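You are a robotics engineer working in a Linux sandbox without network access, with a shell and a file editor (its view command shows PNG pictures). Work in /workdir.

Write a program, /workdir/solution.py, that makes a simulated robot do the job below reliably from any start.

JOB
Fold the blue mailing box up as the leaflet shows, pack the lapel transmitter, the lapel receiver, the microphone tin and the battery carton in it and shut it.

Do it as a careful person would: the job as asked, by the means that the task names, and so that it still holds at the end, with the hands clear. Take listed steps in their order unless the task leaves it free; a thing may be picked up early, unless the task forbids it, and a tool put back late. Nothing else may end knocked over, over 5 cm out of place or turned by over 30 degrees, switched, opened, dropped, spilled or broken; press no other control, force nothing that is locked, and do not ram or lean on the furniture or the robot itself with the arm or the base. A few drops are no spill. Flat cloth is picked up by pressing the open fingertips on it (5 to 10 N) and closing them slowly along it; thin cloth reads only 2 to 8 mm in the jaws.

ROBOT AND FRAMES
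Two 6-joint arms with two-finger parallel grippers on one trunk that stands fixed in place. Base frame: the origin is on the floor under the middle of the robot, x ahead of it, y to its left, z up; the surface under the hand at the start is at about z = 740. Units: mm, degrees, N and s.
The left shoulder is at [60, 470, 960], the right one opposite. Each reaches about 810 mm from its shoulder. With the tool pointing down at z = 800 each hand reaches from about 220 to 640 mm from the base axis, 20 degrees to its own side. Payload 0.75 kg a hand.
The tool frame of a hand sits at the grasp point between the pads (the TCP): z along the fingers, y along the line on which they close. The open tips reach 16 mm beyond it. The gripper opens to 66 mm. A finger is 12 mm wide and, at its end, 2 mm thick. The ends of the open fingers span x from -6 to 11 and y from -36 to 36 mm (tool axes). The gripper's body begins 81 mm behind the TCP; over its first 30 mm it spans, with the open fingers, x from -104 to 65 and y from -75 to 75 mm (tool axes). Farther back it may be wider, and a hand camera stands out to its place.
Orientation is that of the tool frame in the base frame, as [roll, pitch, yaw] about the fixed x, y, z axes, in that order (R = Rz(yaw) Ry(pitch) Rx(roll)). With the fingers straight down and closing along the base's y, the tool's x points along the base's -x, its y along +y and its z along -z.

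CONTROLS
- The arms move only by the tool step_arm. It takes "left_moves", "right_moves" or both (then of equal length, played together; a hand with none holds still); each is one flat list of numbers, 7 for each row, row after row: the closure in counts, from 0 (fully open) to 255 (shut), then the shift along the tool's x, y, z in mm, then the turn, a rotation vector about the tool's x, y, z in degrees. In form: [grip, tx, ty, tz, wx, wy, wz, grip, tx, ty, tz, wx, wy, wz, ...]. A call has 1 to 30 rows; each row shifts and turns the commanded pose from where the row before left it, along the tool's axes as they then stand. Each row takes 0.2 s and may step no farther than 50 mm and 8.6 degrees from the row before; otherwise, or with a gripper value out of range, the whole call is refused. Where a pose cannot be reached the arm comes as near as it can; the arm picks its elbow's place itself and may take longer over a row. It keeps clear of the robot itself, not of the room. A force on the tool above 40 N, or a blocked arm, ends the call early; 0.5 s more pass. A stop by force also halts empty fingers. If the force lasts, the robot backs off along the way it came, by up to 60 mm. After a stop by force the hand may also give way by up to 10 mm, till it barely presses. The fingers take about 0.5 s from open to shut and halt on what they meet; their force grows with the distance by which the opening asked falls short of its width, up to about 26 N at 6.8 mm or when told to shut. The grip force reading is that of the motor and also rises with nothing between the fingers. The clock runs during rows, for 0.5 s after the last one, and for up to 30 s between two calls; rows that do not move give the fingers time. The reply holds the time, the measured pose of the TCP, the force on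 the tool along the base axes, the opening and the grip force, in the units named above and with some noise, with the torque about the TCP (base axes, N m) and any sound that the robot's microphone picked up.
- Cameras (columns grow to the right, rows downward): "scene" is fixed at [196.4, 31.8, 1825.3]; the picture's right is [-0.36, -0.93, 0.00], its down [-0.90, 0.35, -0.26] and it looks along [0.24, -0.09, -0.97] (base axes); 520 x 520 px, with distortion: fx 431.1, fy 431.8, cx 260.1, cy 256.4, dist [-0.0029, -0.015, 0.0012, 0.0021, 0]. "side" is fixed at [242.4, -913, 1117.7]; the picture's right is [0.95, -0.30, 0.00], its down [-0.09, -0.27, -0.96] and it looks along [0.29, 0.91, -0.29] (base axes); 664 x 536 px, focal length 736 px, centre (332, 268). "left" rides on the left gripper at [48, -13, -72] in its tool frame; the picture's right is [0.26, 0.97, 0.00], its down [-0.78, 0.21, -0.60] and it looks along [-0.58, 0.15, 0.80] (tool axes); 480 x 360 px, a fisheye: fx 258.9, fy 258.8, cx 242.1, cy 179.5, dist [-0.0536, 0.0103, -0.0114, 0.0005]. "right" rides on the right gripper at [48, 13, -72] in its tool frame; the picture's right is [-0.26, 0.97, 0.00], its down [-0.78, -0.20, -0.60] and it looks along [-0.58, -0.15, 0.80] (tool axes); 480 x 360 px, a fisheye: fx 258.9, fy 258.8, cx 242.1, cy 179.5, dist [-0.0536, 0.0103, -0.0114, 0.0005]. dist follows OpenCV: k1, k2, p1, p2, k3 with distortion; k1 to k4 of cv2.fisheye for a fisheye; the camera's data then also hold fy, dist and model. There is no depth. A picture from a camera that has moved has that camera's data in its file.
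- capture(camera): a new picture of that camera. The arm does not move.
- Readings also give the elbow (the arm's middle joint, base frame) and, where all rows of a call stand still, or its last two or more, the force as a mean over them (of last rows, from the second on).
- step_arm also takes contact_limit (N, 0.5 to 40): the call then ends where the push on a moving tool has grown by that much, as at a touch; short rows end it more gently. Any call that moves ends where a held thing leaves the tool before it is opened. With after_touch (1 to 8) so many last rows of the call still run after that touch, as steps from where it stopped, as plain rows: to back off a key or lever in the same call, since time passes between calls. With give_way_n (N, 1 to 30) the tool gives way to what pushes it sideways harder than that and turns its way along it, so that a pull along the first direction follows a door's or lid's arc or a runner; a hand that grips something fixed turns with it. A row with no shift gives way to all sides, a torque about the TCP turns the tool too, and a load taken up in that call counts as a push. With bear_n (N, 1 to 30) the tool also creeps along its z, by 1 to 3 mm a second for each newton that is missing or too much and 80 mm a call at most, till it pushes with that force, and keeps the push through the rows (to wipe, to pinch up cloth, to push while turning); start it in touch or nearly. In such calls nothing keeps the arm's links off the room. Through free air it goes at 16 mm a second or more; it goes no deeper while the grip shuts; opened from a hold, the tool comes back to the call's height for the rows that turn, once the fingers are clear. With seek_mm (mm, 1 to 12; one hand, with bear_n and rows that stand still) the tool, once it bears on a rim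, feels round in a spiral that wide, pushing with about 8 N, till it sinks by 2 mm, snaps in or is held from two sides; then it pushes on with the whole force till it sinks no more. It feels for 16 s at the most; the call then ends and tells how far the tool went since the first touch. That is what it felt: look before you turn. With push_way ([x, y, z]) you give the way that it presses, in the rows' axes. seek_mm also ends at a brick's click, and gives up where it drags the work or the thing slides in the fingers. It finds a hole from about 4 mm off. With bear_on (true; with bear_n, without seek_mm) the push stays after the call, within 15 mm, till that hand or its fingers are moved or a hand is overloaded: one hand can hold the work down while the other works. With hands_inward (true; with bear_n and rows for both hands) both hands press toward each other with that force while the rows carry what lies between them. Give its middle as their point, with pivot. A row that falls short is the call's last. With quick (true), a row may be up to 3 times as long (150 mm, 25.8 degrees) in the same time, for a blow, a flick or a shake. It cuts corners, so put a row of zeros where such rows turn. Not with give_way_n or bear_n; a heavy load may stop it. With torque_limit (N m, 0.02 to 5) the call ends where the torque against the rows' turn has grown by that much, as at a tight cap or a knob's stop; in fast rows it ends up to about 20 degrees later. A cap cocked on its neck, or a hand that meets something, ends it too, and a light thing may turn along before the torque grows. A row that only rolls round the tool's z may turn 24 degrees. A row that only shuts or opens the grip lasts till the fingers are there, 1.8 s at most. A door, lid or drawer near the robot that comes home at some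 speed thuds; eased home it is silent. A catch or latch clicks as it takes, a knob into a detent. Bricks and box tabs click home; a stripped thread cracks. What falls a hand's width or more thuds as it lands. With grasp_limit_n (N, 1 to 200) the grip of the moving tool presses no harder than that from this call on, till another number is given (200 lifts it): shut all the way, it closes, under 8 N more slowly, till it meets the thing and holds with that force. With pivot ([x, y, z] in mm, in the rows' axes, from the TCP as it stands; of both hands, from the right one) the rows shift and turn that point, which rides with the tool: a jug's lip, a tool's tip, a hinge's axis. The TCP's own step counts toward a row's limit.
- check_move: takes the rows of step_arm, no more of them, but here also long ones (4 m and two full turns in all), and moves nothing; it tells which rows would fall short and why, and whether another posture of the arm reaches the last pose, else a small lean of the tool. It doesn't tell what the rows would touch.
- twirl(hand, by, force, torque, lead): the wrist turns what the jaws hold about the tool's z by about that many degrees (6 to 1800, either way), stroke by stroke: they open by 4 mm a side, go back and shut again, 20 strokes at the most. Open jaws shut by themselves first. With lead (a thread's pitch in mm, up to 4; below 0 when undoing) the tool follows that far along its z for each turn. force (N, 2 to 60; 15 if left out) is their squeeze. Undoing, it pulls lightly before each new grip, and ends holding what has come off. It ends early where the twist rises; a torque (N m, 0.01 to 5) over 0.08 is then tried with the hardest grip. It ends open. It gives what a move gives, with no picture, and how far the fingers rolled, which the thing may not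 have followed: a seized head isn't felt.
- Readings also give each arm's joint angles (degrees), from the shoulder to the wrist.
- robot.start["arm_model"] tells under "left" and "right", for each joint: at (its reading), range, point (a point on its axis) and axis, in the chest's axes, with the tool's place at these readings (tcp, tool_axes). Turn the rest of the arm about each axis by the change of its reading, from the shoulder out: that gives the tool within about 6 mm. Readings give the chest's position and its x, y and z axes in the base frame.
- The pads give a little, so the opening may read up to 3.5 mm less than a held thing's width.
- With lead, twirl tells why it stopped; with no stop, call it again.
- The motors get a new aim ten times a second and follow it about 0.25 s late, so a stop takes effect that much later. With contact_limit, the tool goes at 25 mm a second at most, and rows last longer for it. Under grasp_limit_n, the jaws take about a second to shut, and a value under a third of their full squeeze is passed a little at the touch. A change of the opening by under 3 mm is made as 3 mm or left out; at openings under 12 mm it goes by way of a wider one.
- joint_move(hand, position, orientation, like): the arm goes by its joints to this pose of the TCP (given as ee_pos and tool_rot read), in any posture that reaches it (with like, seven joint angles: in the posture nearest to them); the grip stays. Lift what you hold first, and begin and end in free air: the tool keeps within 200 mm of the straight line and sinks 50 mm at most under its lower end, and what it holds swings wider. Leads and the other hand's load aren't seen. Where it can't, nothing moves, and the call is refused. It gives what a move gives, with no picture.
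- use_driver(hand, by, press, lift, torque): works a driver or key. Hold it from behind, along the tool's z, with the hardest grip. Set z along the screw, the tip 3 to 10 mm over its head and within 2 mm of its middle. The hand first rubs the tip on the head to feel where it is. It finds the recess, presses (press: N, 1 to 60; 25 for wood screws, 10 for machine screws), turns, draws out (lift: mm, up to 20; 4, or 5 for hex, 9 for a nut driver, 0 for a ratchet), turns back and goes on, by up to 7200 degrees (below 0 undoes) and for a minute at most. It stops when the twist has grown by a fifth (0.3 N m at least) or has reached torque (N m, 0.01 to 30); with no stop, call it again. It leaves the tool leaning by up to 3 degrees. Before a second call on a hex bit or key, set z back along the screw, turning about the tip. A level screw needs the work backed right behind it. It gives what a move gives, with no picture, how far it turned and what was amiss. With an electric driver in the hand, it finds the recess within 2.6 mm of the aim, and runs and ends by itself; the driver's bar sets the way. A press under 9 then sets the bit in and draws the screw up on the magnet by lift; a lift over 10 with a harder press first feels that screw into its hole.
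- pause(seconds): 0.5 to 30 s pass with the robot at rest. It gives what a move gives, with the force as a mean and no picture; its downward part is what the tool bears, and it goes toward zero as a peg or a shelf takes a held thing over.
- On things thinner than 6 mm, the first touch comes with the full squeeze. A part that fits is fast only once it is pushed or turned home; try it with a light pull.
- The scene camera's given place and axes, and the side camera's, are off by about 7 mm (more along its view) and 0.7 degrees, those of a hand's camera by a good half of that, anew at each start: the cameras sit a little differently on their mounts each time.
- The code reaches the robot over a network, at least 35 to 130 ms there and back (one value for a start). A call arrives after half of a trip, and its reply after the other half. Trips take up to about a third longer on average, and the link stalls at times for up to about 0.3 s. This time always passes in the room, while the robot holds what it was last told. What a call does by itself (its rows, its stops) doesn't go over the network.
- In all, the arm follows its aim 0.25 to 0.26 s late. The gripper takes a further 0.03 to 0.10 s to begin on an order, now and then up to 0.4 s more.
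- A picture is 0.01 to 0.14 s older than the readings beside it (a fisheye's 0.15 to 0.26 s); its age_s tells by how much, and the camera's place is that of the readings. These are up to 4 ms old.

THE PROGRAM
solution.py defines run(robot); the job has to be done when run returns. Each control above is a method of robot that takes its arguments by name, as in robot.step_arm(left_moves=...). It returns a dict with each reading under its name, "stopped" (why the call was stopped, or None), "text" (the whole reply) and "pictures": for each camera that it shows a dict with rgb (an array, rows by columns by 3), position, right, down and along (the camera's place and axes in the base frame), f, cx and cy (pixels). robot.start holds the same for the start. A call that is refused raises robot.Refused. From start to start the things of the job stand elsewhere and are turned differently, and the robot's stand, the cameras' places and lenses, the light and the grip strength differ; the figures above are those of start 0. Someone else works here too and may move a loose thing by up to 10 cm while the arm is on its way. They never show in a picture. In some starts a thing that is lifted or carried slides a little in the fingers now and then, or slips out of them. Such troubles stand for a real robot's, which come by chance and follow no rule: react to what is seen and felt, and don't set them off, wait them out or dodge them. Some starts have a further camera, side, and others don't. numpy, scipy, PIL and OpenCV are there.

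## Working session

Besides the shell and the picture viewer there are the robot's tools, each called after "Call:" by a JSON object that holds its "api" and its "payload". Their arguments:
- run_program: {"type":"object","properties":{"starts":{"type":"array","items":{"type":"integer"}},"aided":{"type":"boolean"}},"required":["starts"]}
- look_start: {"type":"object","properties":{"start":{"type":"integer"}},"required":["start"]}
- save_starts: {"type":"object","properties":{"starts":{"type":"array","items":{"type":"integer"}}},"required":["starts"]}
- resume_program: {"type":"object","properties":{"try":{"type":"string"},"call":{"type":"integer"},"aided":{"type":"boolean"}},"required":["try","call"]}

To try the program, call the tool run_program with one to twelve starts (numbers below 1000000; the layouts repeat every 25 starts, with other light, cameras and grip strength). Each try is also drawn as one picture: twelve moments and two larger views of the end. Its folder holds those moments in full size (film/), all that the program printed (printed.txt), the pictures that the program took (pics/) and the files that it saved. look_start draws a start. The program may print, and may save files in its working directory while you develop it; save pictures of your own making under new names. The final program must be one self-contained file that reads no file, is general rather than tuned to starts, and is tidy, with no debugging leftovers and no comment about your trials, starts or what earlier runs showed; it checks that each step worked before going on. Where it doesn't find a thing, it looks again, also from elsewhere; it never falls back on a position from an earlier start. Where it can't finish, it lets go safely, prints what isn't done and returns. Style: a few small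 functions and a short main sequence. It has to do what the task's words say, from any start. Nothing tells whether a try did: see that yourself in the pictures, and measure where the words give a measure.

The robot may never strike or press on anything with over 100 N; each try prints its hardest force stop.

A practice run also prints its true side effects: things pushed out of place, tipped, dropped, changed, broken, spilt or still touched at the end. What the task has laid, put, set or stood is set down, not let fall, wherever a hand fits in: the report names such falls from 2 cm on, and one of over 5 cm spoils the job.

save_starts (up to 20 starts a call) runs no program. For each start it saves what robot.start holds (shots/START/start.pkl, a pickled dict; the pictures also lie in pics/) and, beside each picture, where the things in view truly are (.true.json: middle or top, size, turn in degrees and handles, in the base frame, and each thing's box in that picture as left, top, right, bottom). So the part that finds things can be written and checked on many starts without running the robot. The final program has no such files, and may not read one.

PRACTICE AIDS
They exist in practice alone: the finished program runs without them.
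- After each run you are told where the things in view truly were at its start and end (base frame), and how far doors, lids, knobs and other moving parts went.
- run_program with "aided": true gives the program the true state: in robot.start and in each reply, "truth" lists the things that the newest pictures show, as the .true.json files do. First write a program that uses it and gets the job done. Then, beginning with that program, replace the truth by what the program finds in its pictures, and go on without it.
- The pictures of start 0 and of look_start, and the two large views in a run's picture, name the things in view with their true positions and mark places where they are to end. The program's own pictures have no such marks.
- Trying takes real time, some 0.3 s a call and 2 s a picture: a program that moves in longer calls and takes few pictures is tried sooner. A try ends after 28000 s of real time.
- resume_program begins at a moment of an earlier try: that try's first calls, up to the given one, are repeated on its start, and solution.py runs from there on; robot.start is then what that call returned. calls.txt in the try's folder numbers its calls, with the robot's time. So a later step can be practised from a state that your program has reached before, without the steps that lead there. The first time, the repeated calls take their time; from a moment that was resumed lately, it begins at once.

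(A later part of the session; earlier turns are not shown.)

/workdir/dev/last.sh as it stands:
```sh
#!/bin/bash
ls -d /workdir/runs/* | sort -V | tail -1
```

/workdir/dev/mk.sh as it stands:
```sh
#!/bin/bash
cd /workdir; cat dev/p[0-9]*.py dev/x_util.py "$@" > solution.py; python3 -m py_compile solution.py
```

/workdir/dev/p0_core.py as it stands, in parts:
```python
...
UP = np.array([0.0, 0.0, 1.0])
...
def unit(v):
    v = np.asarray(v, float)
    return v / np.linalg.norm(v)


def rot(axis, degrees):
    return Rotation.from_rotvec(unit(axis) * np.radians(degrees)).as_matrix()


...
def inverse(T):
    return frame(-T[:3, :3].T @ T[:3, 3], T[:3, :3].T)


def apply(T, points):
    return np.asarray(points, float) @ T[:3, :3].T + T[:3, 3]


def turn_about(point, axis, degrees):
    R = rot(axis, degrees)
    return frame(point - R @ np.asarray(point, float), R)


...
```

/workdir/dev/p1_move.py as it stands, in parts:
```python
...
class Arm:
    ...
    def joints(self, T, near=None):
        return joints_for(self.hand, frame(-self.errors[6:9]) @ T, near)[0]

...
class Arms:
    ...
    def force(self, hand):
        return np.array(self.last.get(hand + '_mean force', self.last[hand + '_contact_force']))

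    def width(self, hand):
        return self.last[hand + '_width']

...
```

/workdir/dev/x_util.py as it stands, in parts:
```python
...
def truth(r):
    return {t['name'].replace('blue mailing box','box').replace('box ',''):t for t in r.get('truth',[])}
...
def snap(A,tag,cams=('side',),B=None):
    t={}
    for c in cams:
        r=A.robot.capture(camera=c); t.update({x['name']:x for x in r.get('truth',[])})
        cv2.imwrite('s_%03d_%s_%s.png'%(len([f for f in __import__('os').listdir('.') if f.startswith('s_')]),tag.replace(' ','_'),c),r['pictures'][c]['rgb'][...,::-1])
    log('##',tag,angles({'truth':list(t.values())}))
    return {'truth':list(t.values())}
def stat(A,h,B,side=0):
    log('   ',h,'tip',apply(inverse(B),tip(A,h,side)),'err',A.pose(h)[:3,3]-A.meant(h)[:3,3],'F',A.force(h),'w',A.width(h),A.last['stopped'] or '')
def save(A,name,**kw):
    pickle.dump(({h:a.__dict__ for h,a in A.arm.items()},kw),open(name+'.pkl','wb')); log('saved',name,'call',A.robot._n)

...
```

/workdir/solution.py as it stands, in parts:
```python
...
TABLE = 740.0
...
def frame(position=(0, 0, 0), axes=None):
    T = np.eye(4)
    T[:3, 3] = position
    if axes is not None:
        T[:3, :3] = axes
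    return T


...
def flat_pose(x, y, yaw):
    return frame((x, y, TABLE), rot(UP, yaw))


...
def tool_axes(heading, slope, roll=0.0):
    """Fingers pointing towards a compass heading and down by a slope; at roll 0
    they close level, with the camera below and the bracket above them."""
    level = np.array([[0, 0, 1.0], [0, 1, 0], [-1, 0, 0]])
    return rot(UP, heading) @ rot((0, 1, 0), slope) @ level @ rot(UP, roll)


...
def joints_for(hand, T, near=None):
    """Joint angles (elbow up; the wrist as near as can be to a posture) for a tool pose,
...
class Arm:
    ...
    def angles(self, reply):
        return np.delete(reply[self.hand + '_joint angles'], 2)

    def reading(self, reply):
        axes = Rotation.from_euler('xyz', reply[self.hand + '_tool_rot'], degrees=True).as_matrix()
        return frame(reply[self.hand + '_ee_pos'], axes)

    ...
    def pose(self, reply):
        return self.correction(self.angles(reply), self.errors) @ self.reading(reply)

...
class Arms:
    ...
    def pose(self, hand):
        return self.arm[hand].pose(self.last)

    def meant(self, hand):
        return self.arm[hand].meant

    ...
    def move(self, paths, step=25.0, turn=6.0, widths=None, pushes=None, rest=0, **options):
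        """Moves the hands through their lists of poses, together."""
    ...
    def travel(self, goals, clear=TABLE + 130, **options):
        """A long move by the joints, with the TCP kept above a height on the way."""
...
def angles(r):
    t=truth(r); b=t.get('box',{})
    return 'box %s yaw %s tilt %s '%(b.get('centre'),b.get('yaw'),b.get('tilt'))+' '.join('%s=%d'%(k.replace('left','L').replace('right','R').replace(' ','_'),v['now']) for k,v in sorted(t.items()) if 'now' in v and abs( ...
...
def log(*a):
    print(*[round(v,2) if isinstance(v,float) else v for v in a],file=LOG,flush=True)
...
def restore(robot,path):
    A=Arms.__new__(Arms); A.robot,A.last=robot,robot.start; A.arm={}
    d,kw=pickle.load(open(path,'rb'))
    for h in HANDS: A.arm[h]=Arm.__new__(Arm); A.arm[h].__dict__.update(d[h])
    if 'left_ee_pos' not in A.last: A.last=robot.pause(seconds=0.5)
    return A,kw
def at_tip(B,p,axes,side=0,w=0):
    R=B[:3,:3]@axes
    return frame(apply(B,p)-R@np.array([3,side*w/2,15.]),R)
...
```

Call:
{"api": "run_program", "payload": {"starts": [10], "aided": true}}

```text
start 10: the program ran to its end; ended at 62 s after 27 calls; force stops 0; side effects: none; picture: runs/012_start10/film.png
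truly, at the start (base frame, mm): blue mailing box middle [388.0, -31.0, 741.0], turned 1.0 degrees; lapel transmitter middle [514.0, -312.0, 750.0], turned -90.0 degrees; blue mailing box inside top [388.0, -30.0, 743.0], turned 1.0 degrees; lapel receiver middle [383.0, -343.0, 750.0], turned -22.0 degrees; microphone tin middle [565.0, 422.0, 749.0], turned -160.0 degrees; battery carton middle [548.0, 304.0, 748.0], turned 34.0 degrees; blue mailing box front wall middle [389.0, -140.0, 741.0], turned to -0.0 degrees (shut 90.0, open 0.0); blue mailing box left lid wing middle [268.0, 182.0, 741.0], turned to 0.0 degrees (shut 90.0, open 0.0); blue mailing box lid middle [385.0, 180.0, 741.0], turned to 0.0 degrees (shut 90.0, open 0.0); blue mailing box back wall middle [387.0, 77.0, 741.0], turned to -0.0 degrees (shut 90.0, open 0.0); blue mailing box wall top middle [390.0, -170.0, 741.0], turned to -0.0 degrees (shut 90.0, open 0.0); blue mailing box left back ear middle [259.0, 74.0, 741.0], turned to 0.0 degrees (shut 90.0, open 0.0); blue mailing box left front ear middle [261.0, -141.0, 741.0], turned to -0.0 degrees (shut 90.0, open 0.0); blue mailing box inner wall middle [390.0, -199.0, 741.0], turned to -0.0 degrees (shut 90.0, open 0.0); blue mailing box left side middle [260.0, -33.0, 741.0], turned to 0.0 degrees (shut 90.0, open 0.0); blue mailing box lid flap middle [384.0, 278.0, 741.0], turned to 0.0 degrees (shut 90.0, open 0.0)
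truly, at the end (base frame, mm): blue mailing box middle [388.0, -31.0, 741.0], turned 1.0 degrees; lapel transmitter middle [514.0, -312.0, 750.0], turned -90.0 degrees; blue mailing box inside top [388.0, -30.0, 743.0], turned 1.0 degrees; lapel receiver middle [383.0, -343.0, 750.0], turned -22.0 degrees; microphone tin middle [565.0, 422.0, 749.0], turned -160.0 degrees; battery carton middle [548.0, 304.0, 748.0], turned 34.0 degrees; blue mailing box lid flap middle [384.0, 278.0, 741.0], turned to 0.0 degrees (shut 90.0, open 0.0); blue mailing box left lid wing middle [268.0, 182.0, 741.0], turned to 0.0 degrees (shut 90.0, open 0.0); blue mailing box inner wall middle [390.0, -199.0, 741.0], turned to -0.0 degrees (shut 90.0, open 0.0); blue mailing box lid middle [385.0, 180.0, 741.0], turned to 0.0 degrees (shut 90.0, open 0.0); blue mailing box wall top middle [390.0, -170.0, 741.0], turned to -0.0 degrees (shut 90.0, open 0.0); blue mailing box left front ear middle [261.0, -141.0, 741.0], turned to -0.0 degrees (shut 90.0, open 0.0); blue mailing box front wall middle [389.0, -140.0, 741.0], turned to -0.0 degrees (shut 90.0, open 0.0); blue mailing box right lid wing middle [503.0, 185.0, 741.0], turned to 0.0 degrees (shut 90.0, open 0.0); blue mailing box left back ear middle [259.0, 74.0, 741.0], turned to 0.0 degrees (shut 90.0, open 0.0); blue mailing box back wall middle [387.0, 77.0, 741.0], turned to -0.0 degrees (shut 90.0, open 0.0)
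truly, parts that move: blue mailing box front wall turns from 90 (shut) to 0 (open) degrees: -0 at the start, -0 to -0 on the way, -0 at the end; blue mailing box left lid wing turns from 90 (shut) to 0 (open) degrees: 0 at the start, 0 to 0 on the way, 0 at the end; blue mailing box lid turns from 90 (shut) to 0 (open) degrees: 0 at the start, 0 to 0 on the way, 0 at the end; blue mailing box back wall turns from 90 (shut) to 0 (open) degrees: -0 at the start, -0 to -0 on the way, -0 at the end; blue mailing box wall top turns from 90 (shut) to 0 (open) degrees: -0 at the start, -0 to -0 on the way, -0 at the end; blue mailing box left back ear turns from 90 (shut) to 0 (open) degrees: 0 at the start, 0 to 0 on the way, 0 at the end; blue mailing box left front ear turns from 90 (shut) to 0 (open) degrees: -0 at the start, -0 to -0 on the way, -0 at the end; blue mailing box inner wall turns from 90 (shut) to 0 (open) degrees: -0 at the start, -0 to -0 on the way, -0 at the end
```

```bash
cd /workdir; cat $(dev/last.sh)/log.txt | cut -c1-420
```

```text
2 left told-read [-0.5 -0.9 -0.1  0.2  0.  -0.1] q [  8.3 -22.  138.3  -0.2  64.    7.9] min [  7.8 -22.9  83.2  -0.4  64.    7.8] max [ 49.6   8.3 138.2   0.   88.1  49.3] spare 115.43
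2 right told-read [-0.1 -1.2  0.2  0.   0.4  0.5] q [  7.9 -21.7 138.    0.   63.6   7.3] min [  7.8 -22.9  78.6  -0.4  64.    7.8] max [ 50.3  11.1 138.2   0.   89.8  49.9] spare 101.56
     clock: 3.4 | left_ee_pos: [268.8, 440.1, 927.8] | left_tool_rot: [179.8, -0.2, 179.6] | left_contact_force: [5.5, -1.9, 1.3] | left_torque: [0.07, 0.06, 0.08] | left_width: 65.9 | left_grip_force: 0.0 | left_joint angles: [8.3, -22.0, 0.0, 138.3, -0.2, 64.0, 7.9] | left_elbow: [3.1, 477.8, 1259.9] | right_ee_pos: [27
3 left told-read [ 0.2 -0.3 -1.1 -0.1 -0.2  0.4] q [ 53.5  12.9 103.9   0.2  28.   -0.8] min [  7.8 -22.9 102.8   0.   27.8  -0.4] max [ 53.7  12.6 138.2   0.1  64.    7.8] spare 182.93
     clock: 7.2 | left_ee_pos: [361.9, 61.6, 940.2] | left_tool_rot: [179.7, 35.2, 125.8] | left_contact_force: [-3.2, 6.5, -0.7] | left_mean force: [-3.5, 5.91, -0.01] | left_torque: [0.11, 0.04, -0.04] | left_width: 65.9 | left_grip_force: 0.1 | left_joint angles: [53.5, 12.9, 0.0, 103.9, 0.2, 28.0, -0.8] | left_elbow: 
5 left told-read [-0.2 -0.5 -0.  -0.1 -0.3  0.7] q [ 41.4  21.6 111.3  61.5  26.3 -29.3] min [ 41.2  12.6 102.8   0.1  26.  -28.6] max [ 53.7  21.1 111.3  61.4  27.8  -0.4] spare 182.93
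     clock: 11.1 | left_ee_pos: [375.0, 89.2, 859.9] | left_tool_rot: [-144.0, 19.0, 167.4] | left_contact_force: [0.5, -2.0, 2.3] | left_mean force: [0.78, -1.25, 3.5] | left_torque: [-0.01, 0.08, -0.04] | left_width: 65.9 | left_grip_force: 0.0 | left_joint angles: [41.4, 21.6, 0.0, 111.3, 61.5, 26.3, -29.3] | left_elbo
7 left told-read [ 0.3 -0.3 -1.4 -0.1  0.5  0.8] q [53.4 29.5 85.2 -0.1 55.1 89.6] min [ 41.2  21.1  83.8  -0.2  26.  -28.6] max [ 53.7  29.2 111.3  61.4  55.6  90.4] spare 117.35
     clock: 15.0 | left_ee_pos: [362.6, 62.6, 870.1] | left_tool_rot: [-169.8, 0.2, -143.9] | left_contact_force: [-4.7, 7.1, 0.3] | left_mean force: [-4.75, 7.79, 0.29] | left_torque: [-0.07, -0.01, -0.08] | left_width: 65.9 | left_grip_force: 0.0 | left_joint angles: [53.4, 29.5, 0.0, 85.2, -0.1, 55.1, 89.6] | left_elbo
9 left told-read [ 0.2 -1.7 -0.5 -1.2 -0.1  1.3] q [ 53.5  28.5 103.6   1.    7.6  -1.7] min [53.7 26.8 83.8 -0.3  7.5 -0.4] max [ 53.8  29.2 103.1  -0.2  55.6  90.4] spare 117.35
     clock: 19.0 | left_ee_pos: [385.0, 29.2, 842.1] | left_tool_rot: [179.6, 40.4, 125.6] | left_contact_force: [6.0, -6.8, -4.0] | left_mean force: [5.31, -6.8, -4.1] | left_torque: [0.06, 0.1, 0.02] | left_width: 65.9 | left_grip_force: 0.1 | left_joint angles: [53.5, 28.5, 0.0, 103.6, 1.0, 7.6, -1.7] | left_elbow: [17
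11 left told-read [ 0.1 -1.9 -0.8  0.2 -0.1 -0.4] q [ 53.6  27.   90.   -0.4  48.  -90. ] min [ 53.7  25.1  89.2  -0.2   7.5 -90.4] max [ 53.7  26.8 103.1  -0.2  47.9  -0.4] spare 134.6
     clock: 22.9 | left_ee_pos: [362.1, 61.3, 871.1] | left_tool_rot: [165.0, -0.3, 36.2] | left_contact_force: [1.0, -0.4, -5.2] | left_mean force: [0.69, -0.4, -4.62] | left_torque: [-0.1, -0.01, 0.12] | left_width: 65.9 | left_grip_force: 0.1 | left_joint angles: [53.6, 27.0, 0.0, 90.0, -0.4, 48.0, -90.0] | left_elbow:
13 left told-read [ 0.3 -1.8 -0.2 -0.2  0.2  0.6] q [ 62.   22.7 101.9 -47.5  28.5  10.3] min [ 53.7  20.9  89.2 -47.7  28.7 -90.4] max [ 62.3  25.1 101.7  -0.2  47.9  10.9] spare 134.6
     clock: 26.7 | left_ee_pos: [368.4, 38.9, 890.3] | left_tool_rot: [143.9, 18.8, 84.9] | left_contact_force: [5.4, -7.8, -2.6] | left_mean force: [4.6, -7.83, -2.33] | left_torque: [0.12, 0.03, 0.04] | left_width: 65.9 | left_grip_force: 0.0 | left_joint angles: [62.0, 22.7, 0.0, 101.9, -47.5, 28.5, 10.3] | left_elbow:
15 left told-read [ 0.6 -0.8  0.1 -0.   0.1  1.3] q [  7.2 -22.1 138.1   0.2  64.1   6.5] min [  7.8 -22.9 101.7 -47.7  28.7   7.8] max [ 62.3  20.9 138.2   0.2  64.2  10.9] spare 178.88
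     clock: 31.6 | left_ee_pos: [270.0, 443.0, 929.5] | left_tool_rot: [-179.8, 0.0, 179.5] | left_contact_force: [5.9, -1.9, -0.3] | left_torque: [0.08, -0.11, 0.08] | left_width: 65.9 | left_grip_force: 0.2 | left_joint angles: [7.2, -22.1, 0.0, 138.1, 0.2, 64.1, 6.5] | left_elbow: [2.2, 477.1, 1260.0] | right_ee_pos: [
calib left (np.float64(0.24772997297183622), 525) [  0.1  -0.2   0.1   0.   -3.4   2.6 -10.7   3.7  -2.    0.7   0.8   5.    0.1   0.4   0. ]
16 right told-read [-0.  -0.3 -1.3  0.2 -0.   0. ] q [57.1 21.  91.6 -0.2 32.2 -0.4] min [  7.8 -22.9  90.3  -0.   32.2  -0.4] max [ 57.1  20.7 138.2   0.   64.    7.8] spare 138.25
18 right told-read [-0.3 -0.3 -0.3 -0.1 -0.4  0.5] q [ 46.1  28.   99.5  52.7  28.4 -18.3] min [ 45.8  20.7  90.3   0.   28.  -17.8] max [57.1 27.7 99.2 52.6 32.2 -0.4] spare 138.25
20 right told-read [ 0.2 -0.2 -1.6 -0.   0.4  0.9] q [56.9 38.5 69.  -0.2 62.4 89.5] min [ 45.8  27.7  67.4  -0.2  28.  -17.8] max [57.1 38.3 99.2 52.6 62.8 90.4] spare 71.26
22 right told-read [ 0.1 -1.8 -0.5 -0.5 -0.1  0.5] q [57.  35.4 90.3  0.3 14.  -0.9] min [57.1 33.6 67.4 -0.3 13.9 -0.4] max [57.1 38.3 89.8 -0.2 62.8 90.4] spare 71.26
24 right told-read [ 0.1 -1.7 -1.2 -0.2  0.4  0.3] q [ 57.   35.3  75.2   0.   54.  -90.7] min [ 57.1  33.5  74.   -0.2  13.9 -90.4] max [57.1 33.6 89.8 -0.2 54.4 -0.4] spare 88.46
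26 right told-read [ 0.1 -2.  -0.2 -0.3 -0.2  0.6] q [ 64.7  30.2  88.7 -40.4  32.4   1.6] min [ 57.1  28.2  74.  -40.7  32.2 -90.4] max [64.8 33.6 88.5 -0.2 54.4  2.2] spare 88.46
28 right told-read [-0.1 -1.6  0.4 -0.1  0.5  1.2] q [  7.9 -21.3 137.8   0.3  63.7   7.3] min [  7.8 -22.9  88.5 -40.7  32.2   2.2] max [ 64.8  28.2 138.2   0.2  64.2   8.5] spare 132.5
calib right (np.float64(0.1590901272519284), 517) [-0.2  0.1 -0.1  0.9  1.1 -4.9  5.6 -0.2  0.9  1.8  0.3 -1.3 -0.3 -0.1 -0.1]
clock: 62.4
left_ee_pos: [268.1, 443.5, 928.5]
left_tool_rot: [-179.7, -0.2, 179.6]
left_contact_force: [0.5, -0.7, -0.4]
left_torque: [0.04, 0.01, 0.06]
left_width: 65.9
left_grip_force: 0.0
left_joint angles: [7.0, -22.3, 0.0, 138.4, 0.3, 64.2, 6.4]
left_elbow: [1.0, 477.1, 1260.0]
right_ee_pos: [271.9, -439.8, 927.5]
right_tool_rot: [179.8, -0.2, -179.6]
right_contact_force: [6.1, 1.1, -0.8]
right_torque: [-0.04, -0.1, 0.1]
right_width: 65.9
right_grip_force: 0.1
right_joint angles: [7.9, -21.3, 0.0, 137.8, 0.3, 63.7, 7.3]
right_elbow: [7.0, -477.2, 1260.7]
right joints allow a turn about the tool's z of: [160.0, -180.0]
chest position: [0.0, 0.0, 960.1]
chest axes: [[1.0, 0.0, 0.0], [0.0, 1.0, 0.0], [0.0, 0.0, 1.0]]
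```

```bash
cd /workdir; diff <(sed -n 1,420p runs/011_start10/solution.py) <(sed -n 1,420p solution.py); cat > dev/e6.py <<'E'
def run(robot):
    A,_=restore(robot,'/workdir/runs/011_start10/held.pkl'); B=flat_pose(388,-31,0.8)
    def rep(h):
        a=A.arm[h]; qt=joints_for(h,a.told,a.angles(A.last))[0]
        log(robot._n,h,'told-read',qt-a.angles(A.last),'q',a.angles(A.last),'told',a.told[:3,3],'read',a.reading(A.last)[:3,3],'meant',a.meant[:3,3],'pose',A.pose(h)[:3,3])
    rep('left'); rep('right')
    A.move({'left':frame((0,0,-10))@A.meant('left')},rest=2); rep('left'); log(A.last['text'])
    sc=tool_axes(-90,75,90); side=1 if sc[2,1]<0 else -1
    P=lambda y,z:at_tip(B,(0,y,z),sc,side,66)
    A.travel({'left':P(345,40)},clear=TABLE+60,rest=2); rep('left'); log(A.last['text'])
E
dev/mk.sh dev/e6.py
```

```text
(no output)
```

Call:
{"api": "resume_program", "payload": {"try": "011_start10", "call": 32, "aided": true}}

```text
start 10: the program ran to its end; ended at 83 s after 2 calls; force stops 0; side effects: lapel box is still touched; picture: runs/013_start10/film.png
truly, at the start (base frame, mm): blue mailing box middle [388.0, -31.0, 741.0], turned 1.0 degrees; lapel transmitter middle [514.0, -312.0, 750.0], turned -90.0 degrees; blue mailing box inside top [388.0, -30.0, 743.0], turned 1.0 degrees; lapel receiver middle [383.0, -343.0, 750.0], turned -22.0 degrees; microphone tin middle [565.0, 422.0, 749.0], turned -160.0 degrees; battery carton middle [548.0, 304.0, 748.0], turned 34.0 degrees; blue mailing box front wall middle [389.0, -140.0, 741.0], turned to -0.0 degrees (shut 90.0, open 0.0); blue mailing box left lid wing middle [268.0, 182.0, 741.0], turned to 0.0 degrees (shut 90.0, open 0.0); blue mailing box lid middle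 [385.0, 180.0, 741.0], turned to 0.0 degrees (shut 90.0, open 0.0); blue mailing box back wall middle [387.0, 77.0, 741.0], turned to -0.0 degrees (shut 90.0, open 0.0); blue mailing box wall top middle [390.0, -170.0, 741.0], turned to -0.0 degrees (shut 90.0, open 0.0); blue mailing box left back ear middle [259.0, 74.0, 741.0], turned to 0.0 degrees (shut 90.0, open 0.0); blue mailing box left front ear middle [261.0, -141.0, 741.0], turned to -0.0 degrees (shut 90.0, open 0.0); blue mailing box inner wall middle [390.0, -199.0, 741.0], turned to -0.0 degrees (shut 90.0, open 0.0); blue mailing box left side middle [260.0, -33.0, 741.0], turned to 0.0 degrees (shut 90.0, open 0.0); blue mailing box lid flap middle [384.0, 278.0, 741.0], turned to 0.0 degrees (shut 90.0, open 0.0)
truly, at the end (base frame, mm): blue mailing box middle [388.0, -31.0, 741.0], turned 1.0 degrees; lapel transmitter middle [514.0, -312.0, 750.0], turned -90.0 degrees; blue mailing box inside top [388.0, -29.0, 743.0], turned 1.0 degrees; lapel receiver middle [383.0, -343.0, 750.0], turned -22.0 degrees; microphone tin middle [565.0, 422.0, 749.0], turned -160.0 degrees; battery carton middle [548.0, 304.0, 748.0], turned 34.0 degrees; blue mailing box lid flap middle [384.0, 279.0, 742.0], turned to -0.0 degrees (shut 90.0, open 0.0); blue mailing box back wall middle [387.0, 77.0, 741.0], turned to 0.1 degrees (shut 90.0, open 0.0); blue mailing box lid middle [386.0, 180.0, 742.0], turned to -0.1 degrees (shut 90.0, open 0.0); blue mailing box left side middle [260.0, -33.0, 742.0], turned to 0.1 degrees (shut 90.0, open 0.0); blue mailing box right side middle [516.0, -29.0, 741.0], turned to 0.1 degrees (shut 90.0, open 0.0); blue mailing box left back ear middle [259.0, 75.0, 742.0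], turned to 0.1 degrees (shut 90.0, open 0.0); blue mailing box front wall middle [390.0, -139.0, 742.0], turned to -0.0 degrees (shut 90.0, open 0.0); blue mailing box right back ear middle [515.0, 78.0, 741.0], turned to 0.1 degrees (shut 90.0, open 0.0); blue mailing box left lid wing middle [268.0, 182.0, 741.0], turned to 0.0 degrees (shut 90.0, open 0.0); blue mailing box right lid wing middle [503.0, 185.0, 742.0], turned to -0.0 degrees (shut 90.0, open 0.0)
truly, parts that move: blue mailing box front wall turns from 90 (shut) to 0 (open) degrees: -0 at the start, -0 to -0 on the way, -0 at the end; blue mailing box left lid wing turns from 90 (shut) to 0 (open) degrees: 0 at the start, 0 to 0 on the way, 0 at the end; blue mailing box lid turns from 90 (shut) to 0 (open) degrees: 0 at the start, -0.1 to 0 on the way, -0.1 at the end; blue mailing box back wall turns from 90 (shut) to 0 (open) degrees: -0 at the start, -0 to 0.1 on the way, 0.1 at the end; blue mailing box wall top turns from 90 (shut) to 0 (open) degrees: -0 at the start, -0 to -0 on the way, -0 at the end; blue mailing box left back ear turns from 90 (shut) to 0 (open) degrees: 0 at the start, 0 to 0.1 on the way, 0.1 at the end; blue mailing box left front ear turns from 90 (shut) to 0 (open) degrees: -0 at the start, -0 to -0 on the way, -0 at the end; blue mailing box inner wall turns from 90 (shut) to 0 (open) degrees: -0 at the start, -0 to -0 on the way, -0 at the end
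```

```bash
cd /workdir; cat $(dev/last.sh)/log.txt | cut -c1-300
```

```text
1 left told-read [ 0.7 -0.5 -0.3 -0.   0.   1.1] q [  7.1 -22.4 138.5   0.2  64.2   6.7] told [269.3 440.7 931.9] read [267.9 443.3 928.4] meant [269.9 443.3 928. ] pose [267.9 443.9 927.1]
1 right told-read [ 0.   3.9  1.5 -1.6  1.7  1.7] q [ 55.5  43.7  89.   10.3  16.  -11.4] told [360.5 -16.  712.7] read [377.5   9.7 761.9] meant [385.1   4.7 757.5] pose [381.3   6.9 760.4]
2 left told-read [ 0.1 -0.1 -0.   0.1  0.1  0.4] q [  6.9 -21.1 139.7   0.2  61.4   6. ] told [269.7 443.4 918.8] read [269.1 444.3 917.6] meant [269.9 443.3 918. ] pose [269.1 444.9 916.3]
clock: 77.0
left_ee_pos: [269.1, 444.3, 917.6]
left_tool_rot: [-179.8, -0.1, 179.3]
left_contact_force: [0.8, -2.5, 3.4]
left_mean force: [0.68, -1.64, 3.33]
left_torque: [0.0, 0.1, 0.12]
left_width: 65.9
left_grip_force: 0.0
left_joint angles: [6.9, -21.1, 0.0, 139.7, 0.2, 61.4, 6.0]
left_elbow: [8.0, 476.0, 1261.0]
right_ee_pos: [377.6, 9.7, 761.9]
right_tool_rot: [178.0, 31.6, -122.8]
right_contact_force: [-4.3, -6.4, 36.7]
right_mean force: [-4.82, -6.21, 36.84]
right_torque: [0.03, 0.01, -0.09]
right_width: 0.0
right_grip_force: 16.4
right_joint angles: [55.5, 43.8, 0.0, 89.0, 10.3, 16.0, -11.4]
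right_elbow: [202.0, -263.0, 1136.1]
left joints allow a turn about the tool's z of: [180.0, -170.0]
chest position: [-0.4, -0.1, 960.1]
chest axes: [[1.0, 0.0, 0.0005], [0.0, 1.0, 0.0001], [-0.0005, -0.0001, 1.0]]
3 left told-read [ 0.2 -0.1 -0.6  0.9 -0.1 -2.5] q [  22.2   19.7  118.5   22.2   41.2 -175.2] told [384.9 280.3 808.8] read [380.6 285.5 805.9] meant [380.6 285.9 803. ] pose [380.5 286.5 805.1]
clock: 83.3
left_ee_pos: [380.6, 285.5, 805.9]
left_tool_rot: [165.6, 2.8, -1.0]
left_contact_force: [-3.9, 2.3, 3.0]
left_mean force: [-5.13, 2.23, 2.38]
left_torque: [0.08, 0.09, 0.04]
left_width: 65.9
left_grip_force: 0.1
left_joint angles: [22.2, 19.7, 0.0, 118.5, 22.2, 41.2, -175.2]
left_elbow: [204.9, 411.0, 1222.0]
right_ee_pos: [377.7, 9.8, 761.8]
right_tool_rot: [178.0, 31.6, -122.8]
right_contact_force: [-4.9, -6.5, 37.8]
right_mean force: [-4.67, -5.96, 37.35]
right_torque: [0.01, 0.03, -0.13]
right_width: 0.0
right_grip_force: 15.9
right_joint angles: [55.5, 43.8, 0.0, 88.9, 10.4, 16.0, -11.5]
right_elbow: [202.1, -263.0, 1135.1]
left joints allow a turn about the tool's z of: [0.0, -350.0]
chest position: [-0.5, -0.1, 960.1]
chest axes: [[1.0, 0.0, 0.0005], [0.0, 1.0, 0.0001], [-0.0005, -0.0001, 1.0]]
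```

```bash
cd /workdir; cat > dev/e6.py <<'E'
def run(robot):
    A,_=restore(robot,'/workdir/runs/011_start10/held.pkl'); B=flat_pose(388,-31,0.8)
    A.move({},pushes={'right':(0,0,-18)},rest=2)
    for slope,N in ((75,6),(75,12),(55,8),(90,8)):
        sc=tool_axes(-90,slope,-90)
        side=1 if sc[2,1]<-1e-6 or (slope==90 and sc[1,1]>0) else -1
        P=lambda y,z:at_tip(B,(0,y,z),sc,side,66)
        A.travel({'left':P(345,40)},clear=TABLE+60); log('side',side,A.arm['left'].angles(A.last))
        A.move({'left':P(345,5)},step=8,rest=2); stat(A,'left',B,side)
        A.move({'left':P(345,0.5)},pushes={'left':(0,0,-2)},step=2,rest=2); stat(A,'left',B,side)
        A.move({'left':P(334,0.5)},step=3,rest=2); stat(A,'left',B,side)
        A.move({},pushes={'left':(0,-N,-1)},rest=2); stat(A,'left',B,side)
        for z in (2,5,10):
            A.move({'left':P(334,z)},pushes={'left':(0,-N,0)},step=1,rest=2); stat(A,'left',B,side)
            snap(A,'s%d z%d'%(slope,z),('side',))
        A.move({'left':P(360,30)},pushes={'left':(0,0,0)},step=10,rest=2)
        snap(A,'free',('side',))
E
dev/mk.sh dev/e6.py
```

```text
(no output)
```

Call:
{"api": "resume_program", "payload": {"try": "011_start10", "call": 32, "aided": true}}

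```text
start 10: the program ran to its end; ended at 148 s after 53 calls; force stops 0; side effects: lapel box is still touched; picture: runs/014_start10/film.png
truly, at the start (base frame, mm): blue mailing box middle [388.0, -31.0, 741.0], turned 1.0 degrees; lapel transmitter middle [514.0, -312.0, 750.0], turned -90.0 degrees; blue mailing box inside top [388.0, -30.0, 743.0], turned 1.0 degrees; lapel receiver middle [383.0, -343.0, 750.0], turned -22.0 degrees; microphone tin middle [565.0, 422.0, 749.0], turned -160.0 degrees; battery carton middle [548.0, 304.0, 748.0], turned 34.0 degrees; blue mailing box front wall middle [389.0, -140.0, 741.0], turned to -0.0 degrees (shut 90.0, open 0.0); blue mailing box left lid wing middle [268.0, 182.0, 741.0], turned to 0.0 degrees (shut 90.0, open 0.0); blue mailing box lid middle [385.0, 180.0, 741.0], turned to 0.0 degrees (shut 90.0, open 0.0); blue mailing box back wall middle [387.0, 77.0, 741.0], turned to -0.0 degrees (shut 90.0, open 0.0); blue mailing box wall top middle [390.0, -170.0, 741.0], turned to -0.0 degrees (shut 90.0, open 0.0); blue mailing box left back ear middle [259.0, 74.0, 741.0], turned to 0.0 degrees (shut 90.0, open 0.0); blue mailing box left front ear middle [261.0, -141.0, 741.0], turned to -0.0 degrees (shut 90.0, open 0.0); blue mailing box inner wall middle [390.0, -199.0, 741.0], turned to -0.0 degrees (shut 90.0, open 0.0); blue mailing box left side middle [260.0, -33.0, 741.0], turned to 0.0 degrees (shut 90.0, open 0.0); blue mailing box lid flap middle [384.0, 278.0, 741.0], turned to 0.0 degrees (shut 90.0, open 0.0)
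truly, at the end (base frame, mm): blue mailing box middle [389.0, -30.0, 741.0], turned 0.0 degrees; lapel transmitter middle [514.0, -312.0, 750.0], turned -90.0 degrees; blue mailing box inside top [389.0, -29.0, 743.0], turned 0.0 degrees; lapel receiver middle [383.0, -343.0, 750.0], turned -22.0 degrees; microphone tin middle [565.0, 422.0, 749.0], turned -160.0 degrees; battery carton middle [548.0, 304.0, 748.0], turned 34.0 degrees; blue mailing box lid flap middle [387.0, 279.0, 742.0], turned to 0.1 degrees (shut 90.0, open 0.0); blue mailing box back wall middle [388.0, 78.0, 741.0], turned to 0.1 degrees (shut 90.0, open 0.0); blue mailing box lid middle [387.0, 181.0, 742.0], turned to -0.1 degrees (shut 90.0, open 0.0); blue mailing box left side middle [261.0, -31.0, 742.0], turned to 0.1 degrees (shut 90.0, open 0.0); blue mailing box right side middle [517.0, -29.0, 742.0], turned to 0.1 degrees (shut 90.0, open 0.0); blue mailing box left back ear middle [260.0, 76.0, 742.0], turned to 0.1 degrees (shut 90.0, open 0.0); blue mailing box front wall middle [390.0, -139.0, 741.0], turned to -0.0 degrees (shut 90.0, open 0.0); blue mailing box right back ear middle [516.0, 78.0, 742.0], turned to 0.1 degrees (shut 90.0, open 0.0); blue mailing box right lid wing middle [505.0, 185.0, 742.0], turned to 0.1 degrees (shut 90.0, open 0.0); blue mailing box left lid wing middle [270.0, 183.0, 742.0], turned to 0.1 degrees (shut 90.0, open 0.0)
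truly, parts that move: blue mailing box front wall turns from 90 (shut) to 0 (open) degrees: -0 at the start, -0 to -0 on the way, -0 at the end; blue mailing box left lid wing turns from 90 (shut) to 0 (open) degrees: 0 at the start, 0 to 0.1 on the way, 0.1 at the end; blue mailing box lid turns from 90 (shut) to 0 (open) degrees: 0 at the start, -0.1 to 1.7 on the way, -0.1 at the end; blue mailing box back wall turns from 90 (shut) to 0 (open) degrees: -0 at the start, -0 to 1.2 on the way, 0.1 at the end; blue mailing box wall top turns from 90 (shut) to 0 (open) degrees: -0 at the start, -0 to -0 on the way, -0 at the end; blue mailing box left back ear turns from 90 (shut) to 0 (open) degrees: 0 at the start, 0 to 0.1 on the way, 0.1 at the end; blue mailing box left front ear turns from 90 (shut) to 0 (open) degrees: -0 at the start, -0 to -0 on the way, -0 at the end; blue mailing box inner wall turns from 90 (shut) to 0 (open) degrees: -0 at the start, -0 to -0 on the way, -0 at the end
```

```bash
cd /workdir; cat $(dev/last.sh)/log.txt | cut -c1-300
```

```text
side 1 [ 21.6  20.6 117.2  22.5  41.9   2.3]
    left tip [ -0.5 346.1   5.2] err [-0.8  1.2  0.2] F [ 1.6 -0.3  3.3] w 65.9 
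    left tip [ -2.6 346.9   0.3] err [-2.8  1.8 -0.3] F [-0.9  1.7  6.3] w 65.9 
    left tip [  0.6 341.9   0.2] err [ 0.8  7.9 -0.5] F [-6.4  7.2  7. ] w 65.9 
    left tip [ -0.4 334.    0.7] err [-0.5  0.   0.2] F [ 1.   4.6 -4.4] w 65.9 
    left tip [ -0.2 334.1   3. ] err [-0.2  0.1  0.9] F [-1.2  5.7 -5.8] w 65.9 
## s75 z2 box [388.0, -31.0, 741.0] yaw 1.0 tilt 0 
    left tip [  0.1 333.9   5.7] err [ 0.  -0.1  0.6] F [-0.4  5.6 -5.9] w 65.9 
## s75 z5 box [388.0, -31.0, 741.0] yaw 1.0 tilt 0 back_wall=0 lid=0
    left tip [ -0.  333.8  10.3] err [-0.1 -0.2  0.2] F [-0.9  5.5 -5.9] w 65.9 
## s75 z10 box [388.0, -31.0, 741.0] yaw 1.0 tilt 0 back_wall=1 lid=1
## free box [389.0, -31.0, 741.0] yaw 1.0 tilt 0 
side 1 [ 21.4  20.5 117.4  22.4  41.8   2. ]
    left tip [  0.3 347.    5.8] err [-0.1  2.   0.7] F [ 1.4 -0.2  3.2] w 65.9 
    left tip [ -2.8 347.3   0.1] err [-3.   2.1 -0.6] F [0.4 0.1 2.9] w 65.9 
    left tip [  0.4 342.6   0.4] err [ 0.4  8.5 -0.5] F [-6.8  7.7  7.5] w 65.9 
    left tip [ -0.5 334.    0.6] err [-0.6  0.1  0.1] F [ 1.4  8.5 -5.5] w 65.9 
    left tip [ -0.2 333.8   2.7] err [-0.3 -0.1  0.7] F [-0.1 10.  -6.6] w 65.9 
## s75 z2 box [389.0, -31.0, 741.0] yaw 1.0 tilt 0 
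    left tip [  0.1 333.8   5.3] err [-0.2 -0.1  0.4] F [-1.   9.6 -6.2] w 65.9 
## s75 z5 box [389.0, -31.0, 741.0] yaw 1.0 tilt 0 back_wall=0 lid=0
    left tip [  0.3 333.6  11. ] err [-0.1 -0.3  1.1] F [-1.6  9.8 -6. ] w 65.9 
## s75 z10 box [389.0, -31.0, 741.0] yaw 0.0 tilt 0 back_wall=1 lid=1
## free box [389.0, -31.0, 741.0] yaw 0.0 tilt 0 
side 1 [ 10.   21.4 122.1  54.5  47.1 -35. ]
    left tip [ -0.2 347.3   5.1] err [-0.2  2.4  0.1] F [-1.1 -0.4  3.5] w 65.9 
    left tip [  0.  347.5   0.8] err [-0.   2.8  0.2] F [-5.1  1.   7.5] w 65.4 
    left tip [  2.7 345.    0.7] err [ 3.3 11.1  0.1] F [-10.2  10.5  13.2] w 65.9 
    left tip [  0.7 334.8   1.2] err [0.9 0.8 0.7] F [-0.4  5.9 -3.5] w 65.9 
    left tip [ -1.6 323.5   6. ] err [ -1.9 -10.2   4.2] F [-0.2  2.3 -5.2] w 65.9 
## s55 z2 box [389.0, -31.0, 741.0] yaw 0.0 tilt 0 
    left tip [  0.3 323.2  10.7] err [ -0.3 -10.3   6. ] F [ 4.9 -1.2 -5.2] w 65.9 
## s55 z5 box [389.0, -31.0, 741.0] yaw 0.0 tilt 0 
    left tip [  0.6 323.7  14.6] err [ -0.1 -10.    4.8] F [ 5.5 -1.4 -5.6] w 65.9 
## s55 z10 box [389.0, -31.0, 741.0] yaw 0.0 tilt 0 
## free box [389.0, -31.0, 741.0] yaw 0.0 tilt 0 
side 1 [ 29.2  24.1 111.3  -0.2  48.   27. ]
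    left tip [  0.8 347.3   5.2] err [0.4 2.3 0.1] F [ 1.  -0.1  3. ] w 65.9 
    left tip [  0.9 346.9   2.6] err [0.5 2.  2.1] F [-3.5  2.9 11.9] w 65.8 
    left tip [  0.5 345.1   3.5] err [ 0.5 12.   2.4] F [-11.8  12.4  16.4] w 63.8 
    left tip [  1.6 322.    5.1] err [  1.2 -11.6   5.4] F [-1.4  1.4 -2.2] w 65.9 
    left tip [  2.2 321.8   6.1] err [  1.8 -11.9   4.8] F [-0.2  0.5 -4.2] w 65.9 
## s90 z2 box [389.0, -30.0, 741.0] yaw 0.0 tilt 0 
    left tip [  1.8 321.    9.1] err [  1.3 -12.7   4.9] F [ 1.2  0.1 -4.8] w 65.9 
## s90 z5 box [389.0, -30.0, 741.0] yaw 0.0 tilt 0 
    left tip [  2.6 320.2  14.2] err [  2.  -13.3   5. ] F [ 2.6 -1.5 -5. ] w 65.9 
## s90 z10 box [389.0, -30.0, 741.0] yaw 0.0 tilt 0 
## free box [389.0, -30.0, 741.0] yaw 0.0 tilt 0 
```

```bash
cd /workdir; cat >> dev/x_util.py <<'E'
def aim(along,closing):
    z=unit(along); y=unit(np.asarray(closing,float)-z*np.dot(closing,z)); return np.c_[np.cross(y,z),y,z]
def best_flip(A,h,T):
    F=T@frame(axes=rot(UP,180))
    return (T,1) if abs(A.arm[h].joints(T)[5])<=abs(A.arm[h].joints(F)[5]) else (F,-1)
def corner_at(B,p,R,side=0,w=0):
    R=B[:3,:3]@R
    c=np.array([-1 if R[2,0]>0.1 else 8 if R[2,0]<-0.1 else 3.5,side*w/2,15.])
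    return frame(apply(B,p)-R@c,R)
def q(A,h): return A.arm[h].angles(A.last)
E
cat > dev/e6.py <<'E'
def run(robot):
    A,_=restore(robot,'/workdir/runs/011_start10/cal.pkl'); B=flat_pose(388,-31,0.8)
    hold=tool_axes(-65,50,0)
    A.travel({'left':at_tip(B,(-10,50,60),hold)},widths={'left':0})
    A.move({'left':at_tip(B,(-10,50,5),hold)},step=8,rest=2)
    A.move({'left':at_tip(B,(-10,50,3),hold)},pushes={'left':(0,0,-16)},rest=2); stat(A,'left',B)
    a,b=np.radians(15),np.radians(35)
    n=np.array([-np.cos(a),0,np.sin(a)]); z=np.cos(b)*np.array([-np.sin(a),0,-np.cos(a)])+np.sin(b)*np.array([0,1,0])
    R=aim(z,n); side=-1
    T,f=best_flip(A,'right',corner_at(B,(160,-40,1),R,side,66))
    if f<0: R=aim(z,-n); side=1
    P=lambda x,z:corner_at(B,(x,-40,z),R,side,66)
    log(joints_for('right',P(165,1)),joints_for('right',P(80,30)),side)
    def st(): log('    tip',apply(inverse(B)@A.pose('right'),(-1 if R[2,0]>0 else 8,side*33,15)),'F',A.force('right'),'hold',A.force('left'))
    A.travel({'right':P(165,40)},clear=TABLE+90)
    A.move({'right':P(163,5)},step=8,rest=2); st()
    A.move({'right':P(162,0.7)},step=2,rest=2); st()
    A.move({'right':P(155,0.7)},step=2,rest=2); st()
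    A.move({},pushes={'right':(-5,0,0)},rest=2); st(); save(A,'edge')
    arc=lambda t,r:P(101.5+r*np.cos(np.radians(t)),0.7+r*np.sin(np.radians(t)))
    rad=lambda t,N:-N*np.array([np.cos(np.radians(t)),0,np.sin(np.radians(t))])
    for t in (5,10,20,30,45):
        A.move({'right':arc(t,53.5)},pushes={'right':rad(t,5)},step=2,rest=2); st(); snap(A,'t%d'%t,('scene',))
    snap(A,'t45',('side','right','left'))
    A.move({'right':P(135,35)},pushes={'right':(0,0,0)},step=2,rest=2); st()
    for x,zz in ((120,35),(103,35),(90,35),(80,30),(72,22)):
        A.move({'right':P(x,zz)},step=4,rest=2); st(); snap(A,'x%d'%x,('scene',))
        A.move({'right':P(x+35,zz+5)},step=6,rest=2); st(); snap(A,'back',('scene',))
    robot.pause(seconds=10); snap(A,'wait',('scene','side'))
    robot.pause(seconds=30); snap(A,'wait',('scene',))
E
dev/mk.sh dev/e6.py
```

```text
(no output)
```

Call:
{"api": "resume_program", "payload": {"try": "011_start10", "call": 27, "aided": true}}

```text
start 10: the program ran to its end; ended at 162 s after 47 calls; force stops 0; side effects: lapel box is still touched; picture: runs/015_start10/film.png
truly, at the start (base frame, mm): blue mailing box middle [388.0, -31.0, 741.0], turned 1.0 degrees; lapel transmitter middle [514.0, -312.0, 750.0], turned -90.0 degrees; blue mailing box inside top [388.0, -30.0, 743.0], turned 1.0 degrees; lapel receiver middle [383.0, -343.0, 750.0], turned -22.0 degrees; microphone tin middle [565.0, 422.0, 749.0], turned -160.0 degrees; battery carton middle [548.0, 304.0, 748.0], turned 34.0 degrees; blue mailing box front wall middle [389.0, -140.0, 741.0], turned to -0.0 degrees (shut 90.0, open 0.0); blue mailing box left lid wing middle [268.0, 182.0, 741.0], turned to 0.0 degrees (shut 90.0,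 open 0.0); blue mailing box lid middle [385.0, 180.0, 741.0], turned to 0.0 degrees (shut 90.0, open 0.0); blue mailing box back wall middle [387.0, 77.0, 741.0], turned to -0.0 degrees (shut 90.0, open 0.0); blue mailing box wall top middle [390.0, -170.0, 741.0], turned to -0.0 degrees (shut 90.0, open 0.0); blue mailing box left back ear middle [259.0, 74.0, 741.0], turned to 0.0 degrees (shut 90.0, open 0.0); blue mailing box left front ear middle [261.0, -141.0, 741.0], turned to -0.0 degrees (shut 90.0, open 0.0); blue mailing box inner wall middle [390.0, -199.0, 741.0], turned to -0.0 degrees (shut 90.0, open 0.0); blue mailing box left side middle [260.0, -33.0, 741.0], turned to 0.0 degrees (shut 90.0, open 0.0); blue mailing box lid flap middle [384.0, 278.0, 741.0], turned to 0.0 degrees (shut 90.0, open 0.0)
truly, at the end (base frame, mm): blue mailing box middle [384.0, -34.0, 741.0], turned -1.0 degrees; lapel transmitter middle [514.0, -312.0, 750.0], turned -90.0 degrees; blue mailing box inside top [385.0, -32.0, 743.0], turned -1.0 degrees; lapel receiver middle [383.0, -343.0, 750.0], turned -22.0 degrees; microphone tin middle [565.0, 422.0, 749.0], turned -160.0 degrees; battery carton middle [548.0, 304.0, 748.0], turned 34.0 degrees; blue mailing box back wall middle [386.0, 74.0, 742.0], turned to 0.2 degrees (shut 90.0, open 0.0); blue mailing box right side middle [513.0, -36.0, 742.0], turned to 0.1 degrees (shut 90.0, open 0.0); blue mailing box right front ear middle [511.0, -144.0, 742.0], turned to -0.0 degrees (shut 90.0, open 0.0); blue mailing box front wall middle [383.0, -142.0, 742.0], turned to -0.0 degrees (shut 90.0, open 0.0); blue mailing box left back ear middle [258.0, 76.0, 742.0], turned to 0.1 degrees (shut 90.0, open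 0.0); blue mailing box left side middle [256.0, -32.0, 742.0], turned to 0.1 degrees (shut 90.0, open 0.0); blue mailing box wall top middle [382.0, -172.0, 742.0], turned to -0.0 degrees (shut 90.0, open 0.0); blue mailing box right back ear middle [514.0, 71.0, 742.0], turned to 0.1 degrees (shut 90.0, open 0.0); blue mailing box lid middle [388.0, 177.0, 742.0], turned to -0.2 degrees (shut 90.0, open 0.0); blue mailing box inner wall middle [382.0, -201.0, 742.0], turned to -0.0 degrees (shut 90.0, open 0.0)
truly, parts that move: blue mailing box front wall turns from 90 (shut) to 0 (open) degrees: -0 at the start, -0 to -0 on the way, -0 at the end; blue mailing box left lid wing turns from 90 (shut) to 0 (open) degrees: 0 at the start, 0 to 0 on the way, 0 at the end; blue mailing box lid turns from 90 (shut) to 0 (open) degrees: 0 at the start, -0.2 to 0 on the way, -0.2 at the end; blue mailing box back wall turns from 90 (shut) to 0 (open) degrees: -0 at the start, -0 to 0.2 on the way, 0.2 at the end; blue mailing box wall top turns from 90 (shut) to 0 (open) degrees: -0 at the start, -0 to -0 on the way, -0 at the end; blue mailing box left back ear turns from 90 (shut) to 0 (open) degrees: 0 at the start, 0 to 0.1 on the way, 0.1 at the end; blue mailing box left front ear turns from 90 (shut) to 0 (open) degrees: -0 at the start, -0 to -0 on the way, -0 at the end; blue mailing box inner wall turns from 90 (shut) to 0 (open) degrees: -0 at the start, -0 to -0 on the way, -0 at the end
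```

```bash
cd /workdir; cat $(dev/last.sh)/log.txt | cut -c1-300
```

```text
    left tip [-11.7  48.5   6.6] err [-1.7 -1.4  3.6] F [-1.1  1.6 21.3] w 0.0 
(array([ 29.2,  67.4,  41.3,  40. ,  70.4, -70.5]), np.float64(20.626660037685497)) (array([ 33.7,  47.4,  76.3,  45.6,  56.6, -78.4]), np.float64(94.86908335244834)) -1
    tip [156.1 -38.5   1.9] F [-11.   -6.6   4.1] hold [-1.1  1.5 22. ]
    tip [157.9 -37.5   1.8] F [-6.  -4.3  5.2] hold [-1.3  1.2 21.9]
    tip [154.9 -38.9   2.4] F [16.   9.1 -5.8] hold [-1.2  1.6 22.2]
    tip [154.5 -38.8   2. ] F [8.4 2.3 2.3] hold [-1.8  2.  22.6]
saved edge call 9
    tip [153.2 -41.1   3.7] F [13.6  5.  -5.7] hold [-1.3  1.6 22.2]
## t5 box [387.0, -33.0, 741.0] yaw 0.0 tilt 0 R_side=1
    tip [152.9 -41.2   4.6] F [12.5  4.2 -6.3] hold [-1.6  1.5 22.1]
## t10 box [387.0, -33.0, 741.0] yaw 0.0 tilt 0 R_side=2
    tip [149.6 -45.1  11.2] F [19.   8.2 -7.6] hold [-1.9  0.9 21.3]
## t20 box [385.0, -34.0, 741.0] yaw -1.0 tilt 0 R_side=9
    tip [132.2 -34.7  15.7] F [13.6  8.  -5.1] hold [-1.   0.1 21. ]
## t30 box [384.0, -34.0, 741.0] yaw -1.0 tilt 0 
    tip [127.9 -37.2  25.1] F [13.9  7.8 -5. ] hold [-1.2  0.7 21.6]
## t45 box [384.0, -34.0, 741.0] yaw -1.0 tilt 0 
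## t45 box [384.0, -34.0, 741.0] yaw -1.0 tilt 0 
    tip [133.3 -39.1  35.3] F [12.7  8.5 -4.9] hold [-1.6  0.7 21.7]
    tip [118.1 -38.7  35.6] F [12.4  6.9 -4.9] hold [-1.4  1.2 21.6]
## x120 box [384.0, -34.0, 741.0] yaw -1.0 tilt 0 
    tip [152.8 -40.2  41.2] F [-13.4  -7.7   2.3] hold [-1.7  0.8 21.2]
## back box [384.0, -34.0, 741.0] yaw -1.0 tilt 0 
    tip [100.  -38.3  35.5] F [10.2  6.  -4.5] hold [-1.8  0.8 21.8]
## x103 box [384.0, -34.0, 741.0] yaw -1.0 tilt 0 
    tip [135.4 -39.7  41.6] F [-11.7  -6.6   2.2] hold [-1.2  1.  21.4]
## back box [384.0, -34.0, 741.0] yaw -1.0 tilt 0 
    tip [ 88.  -38.8  36.4] F [10.9  6.7 -4.7] hold [-1.4  0.9 21.8]
## x90 box [384.0, -34.0, 741.0] yaw -1.0 tilt 0 
    tip [125.5 -40.2  41.1] F [-10.9  -5.9   2.1] hold [-1.7  1.1 21.3]
## back box [384.0, -34.0, 741.0] yaw -1.0 tilt 0 
    tip [ 77.8 -39.4  29.6] F [10.1  6.6 -4.8] hold [-1.7  1.1 21.5]
## x80 box [384.0, -34.0, 741.0] yaw -1.0 tilt 0 
    tip [113.5 -39.   34.2] F [-10.4  -6.2   2.6] hold [-1.4  1.2 21.4]
## back box [384.0, -34.0, 741.0] yaw -1.0 tilt 0 
    tip [ 70.2 -39.2  22. ] F [ 9.6  6.4 -4.7] hold [-1.5  1.1 21.3]
## x72 box [384.0, -34.0, 741.0] yaw -1.0 tilt 0 
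    tip [106.  -39.8  26.9] F [-9.8 -5.7  2.8] hold [-1.7  0.9 21.1]
## back box [384.0, -34.0, 741.0] yaw -1.0 tilt 0 
## wait box [384.0, -34.0, 741.0] yaw -1.0 tilt 0 
## wait box [384.0, -34.0, 741.0] yaw -1.0 tilt 0 
```

```bash
cd /workdir; cat > dev/e6.py <<'E'
def run(robot):
    A,_=restore(robot,'/workdir/runs/011_start10/cal.pkl'); B=flat_pose(388,-31,0.8)
    b=np.radians(40)
    for trial,(top,press,grip) in enumerate(((20,15,7),(35,15,7),(50,18,7))):
        t=truth(snap(A,'begin',('scene',)))['box']; B=flat_pose(t['centre'][0],t['centre'][1],t['yaw'])
        R=aim((0,np.sin(b),-np.cos(b)),(1,0,0)); side=1
        T,f=best_flip(A,'right',corner_at(B,(160,-40,1),R,side,66))
        if f<0: R=aim((0,np.sin(b),-np.cos(b)),(-1,0,0)); side=-1
        R=rot((0,1,0),3.0)@R
        W=58
        P=lambda x,z:corner_at(B,(x,-30,z),R,side,W)
        cx=-1 if R[2,0]>0 else 8
        def st(): log('    B',apply(inverse(B)@A.pose('right'),(cx,side*A.width('right')/2,15)),'A',apply(inverse(B)@A.pose('right'),(cx,-side*A.width('right')/2,15)),'F',A.force('right'),'w',A.width('right'),A.last['right_grip_force'])
        log(joints_for('right',P(165,1)))
        A.travel({'right':P(165,40)},clear=TABLE+90,widths={'right':W},grasp_limit_n=200)
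        A.move({'right':P(160,8)},step=8,rest=2); st()
        A.move({'right':P(156.5,4)},step=2,rest=2); st()
        A.move({'right':P(156.5,0)},pushes={'right':(0,0,-press)},step=2,rest=2); st()
        A.move({},widths={'right':0},rest=3,grasp_limit_n=grip); st()
        T0=A.meant('right'); piv=apply(B,(100,0,2)); ax=B[:3,1]
        A.move({'right':[turn_about(piv,ax,-a)@T0 for a in np.arange(4,top+1,4)]},turn=4.1,rest=1); st(); snap(A,'top',('scene','side','right'))
        A.move({},widths={'right':66},rest=3); st(); snap(A,'open',('scene',))
        A.move({'right':frame((0,0,40))@A.meant('right')},pushes={'right':(0,0,0)},rest=2); snap(A,'free',('scene',))
E
dev/mk.sh dev/e6.py
```

```text
(no output)
```

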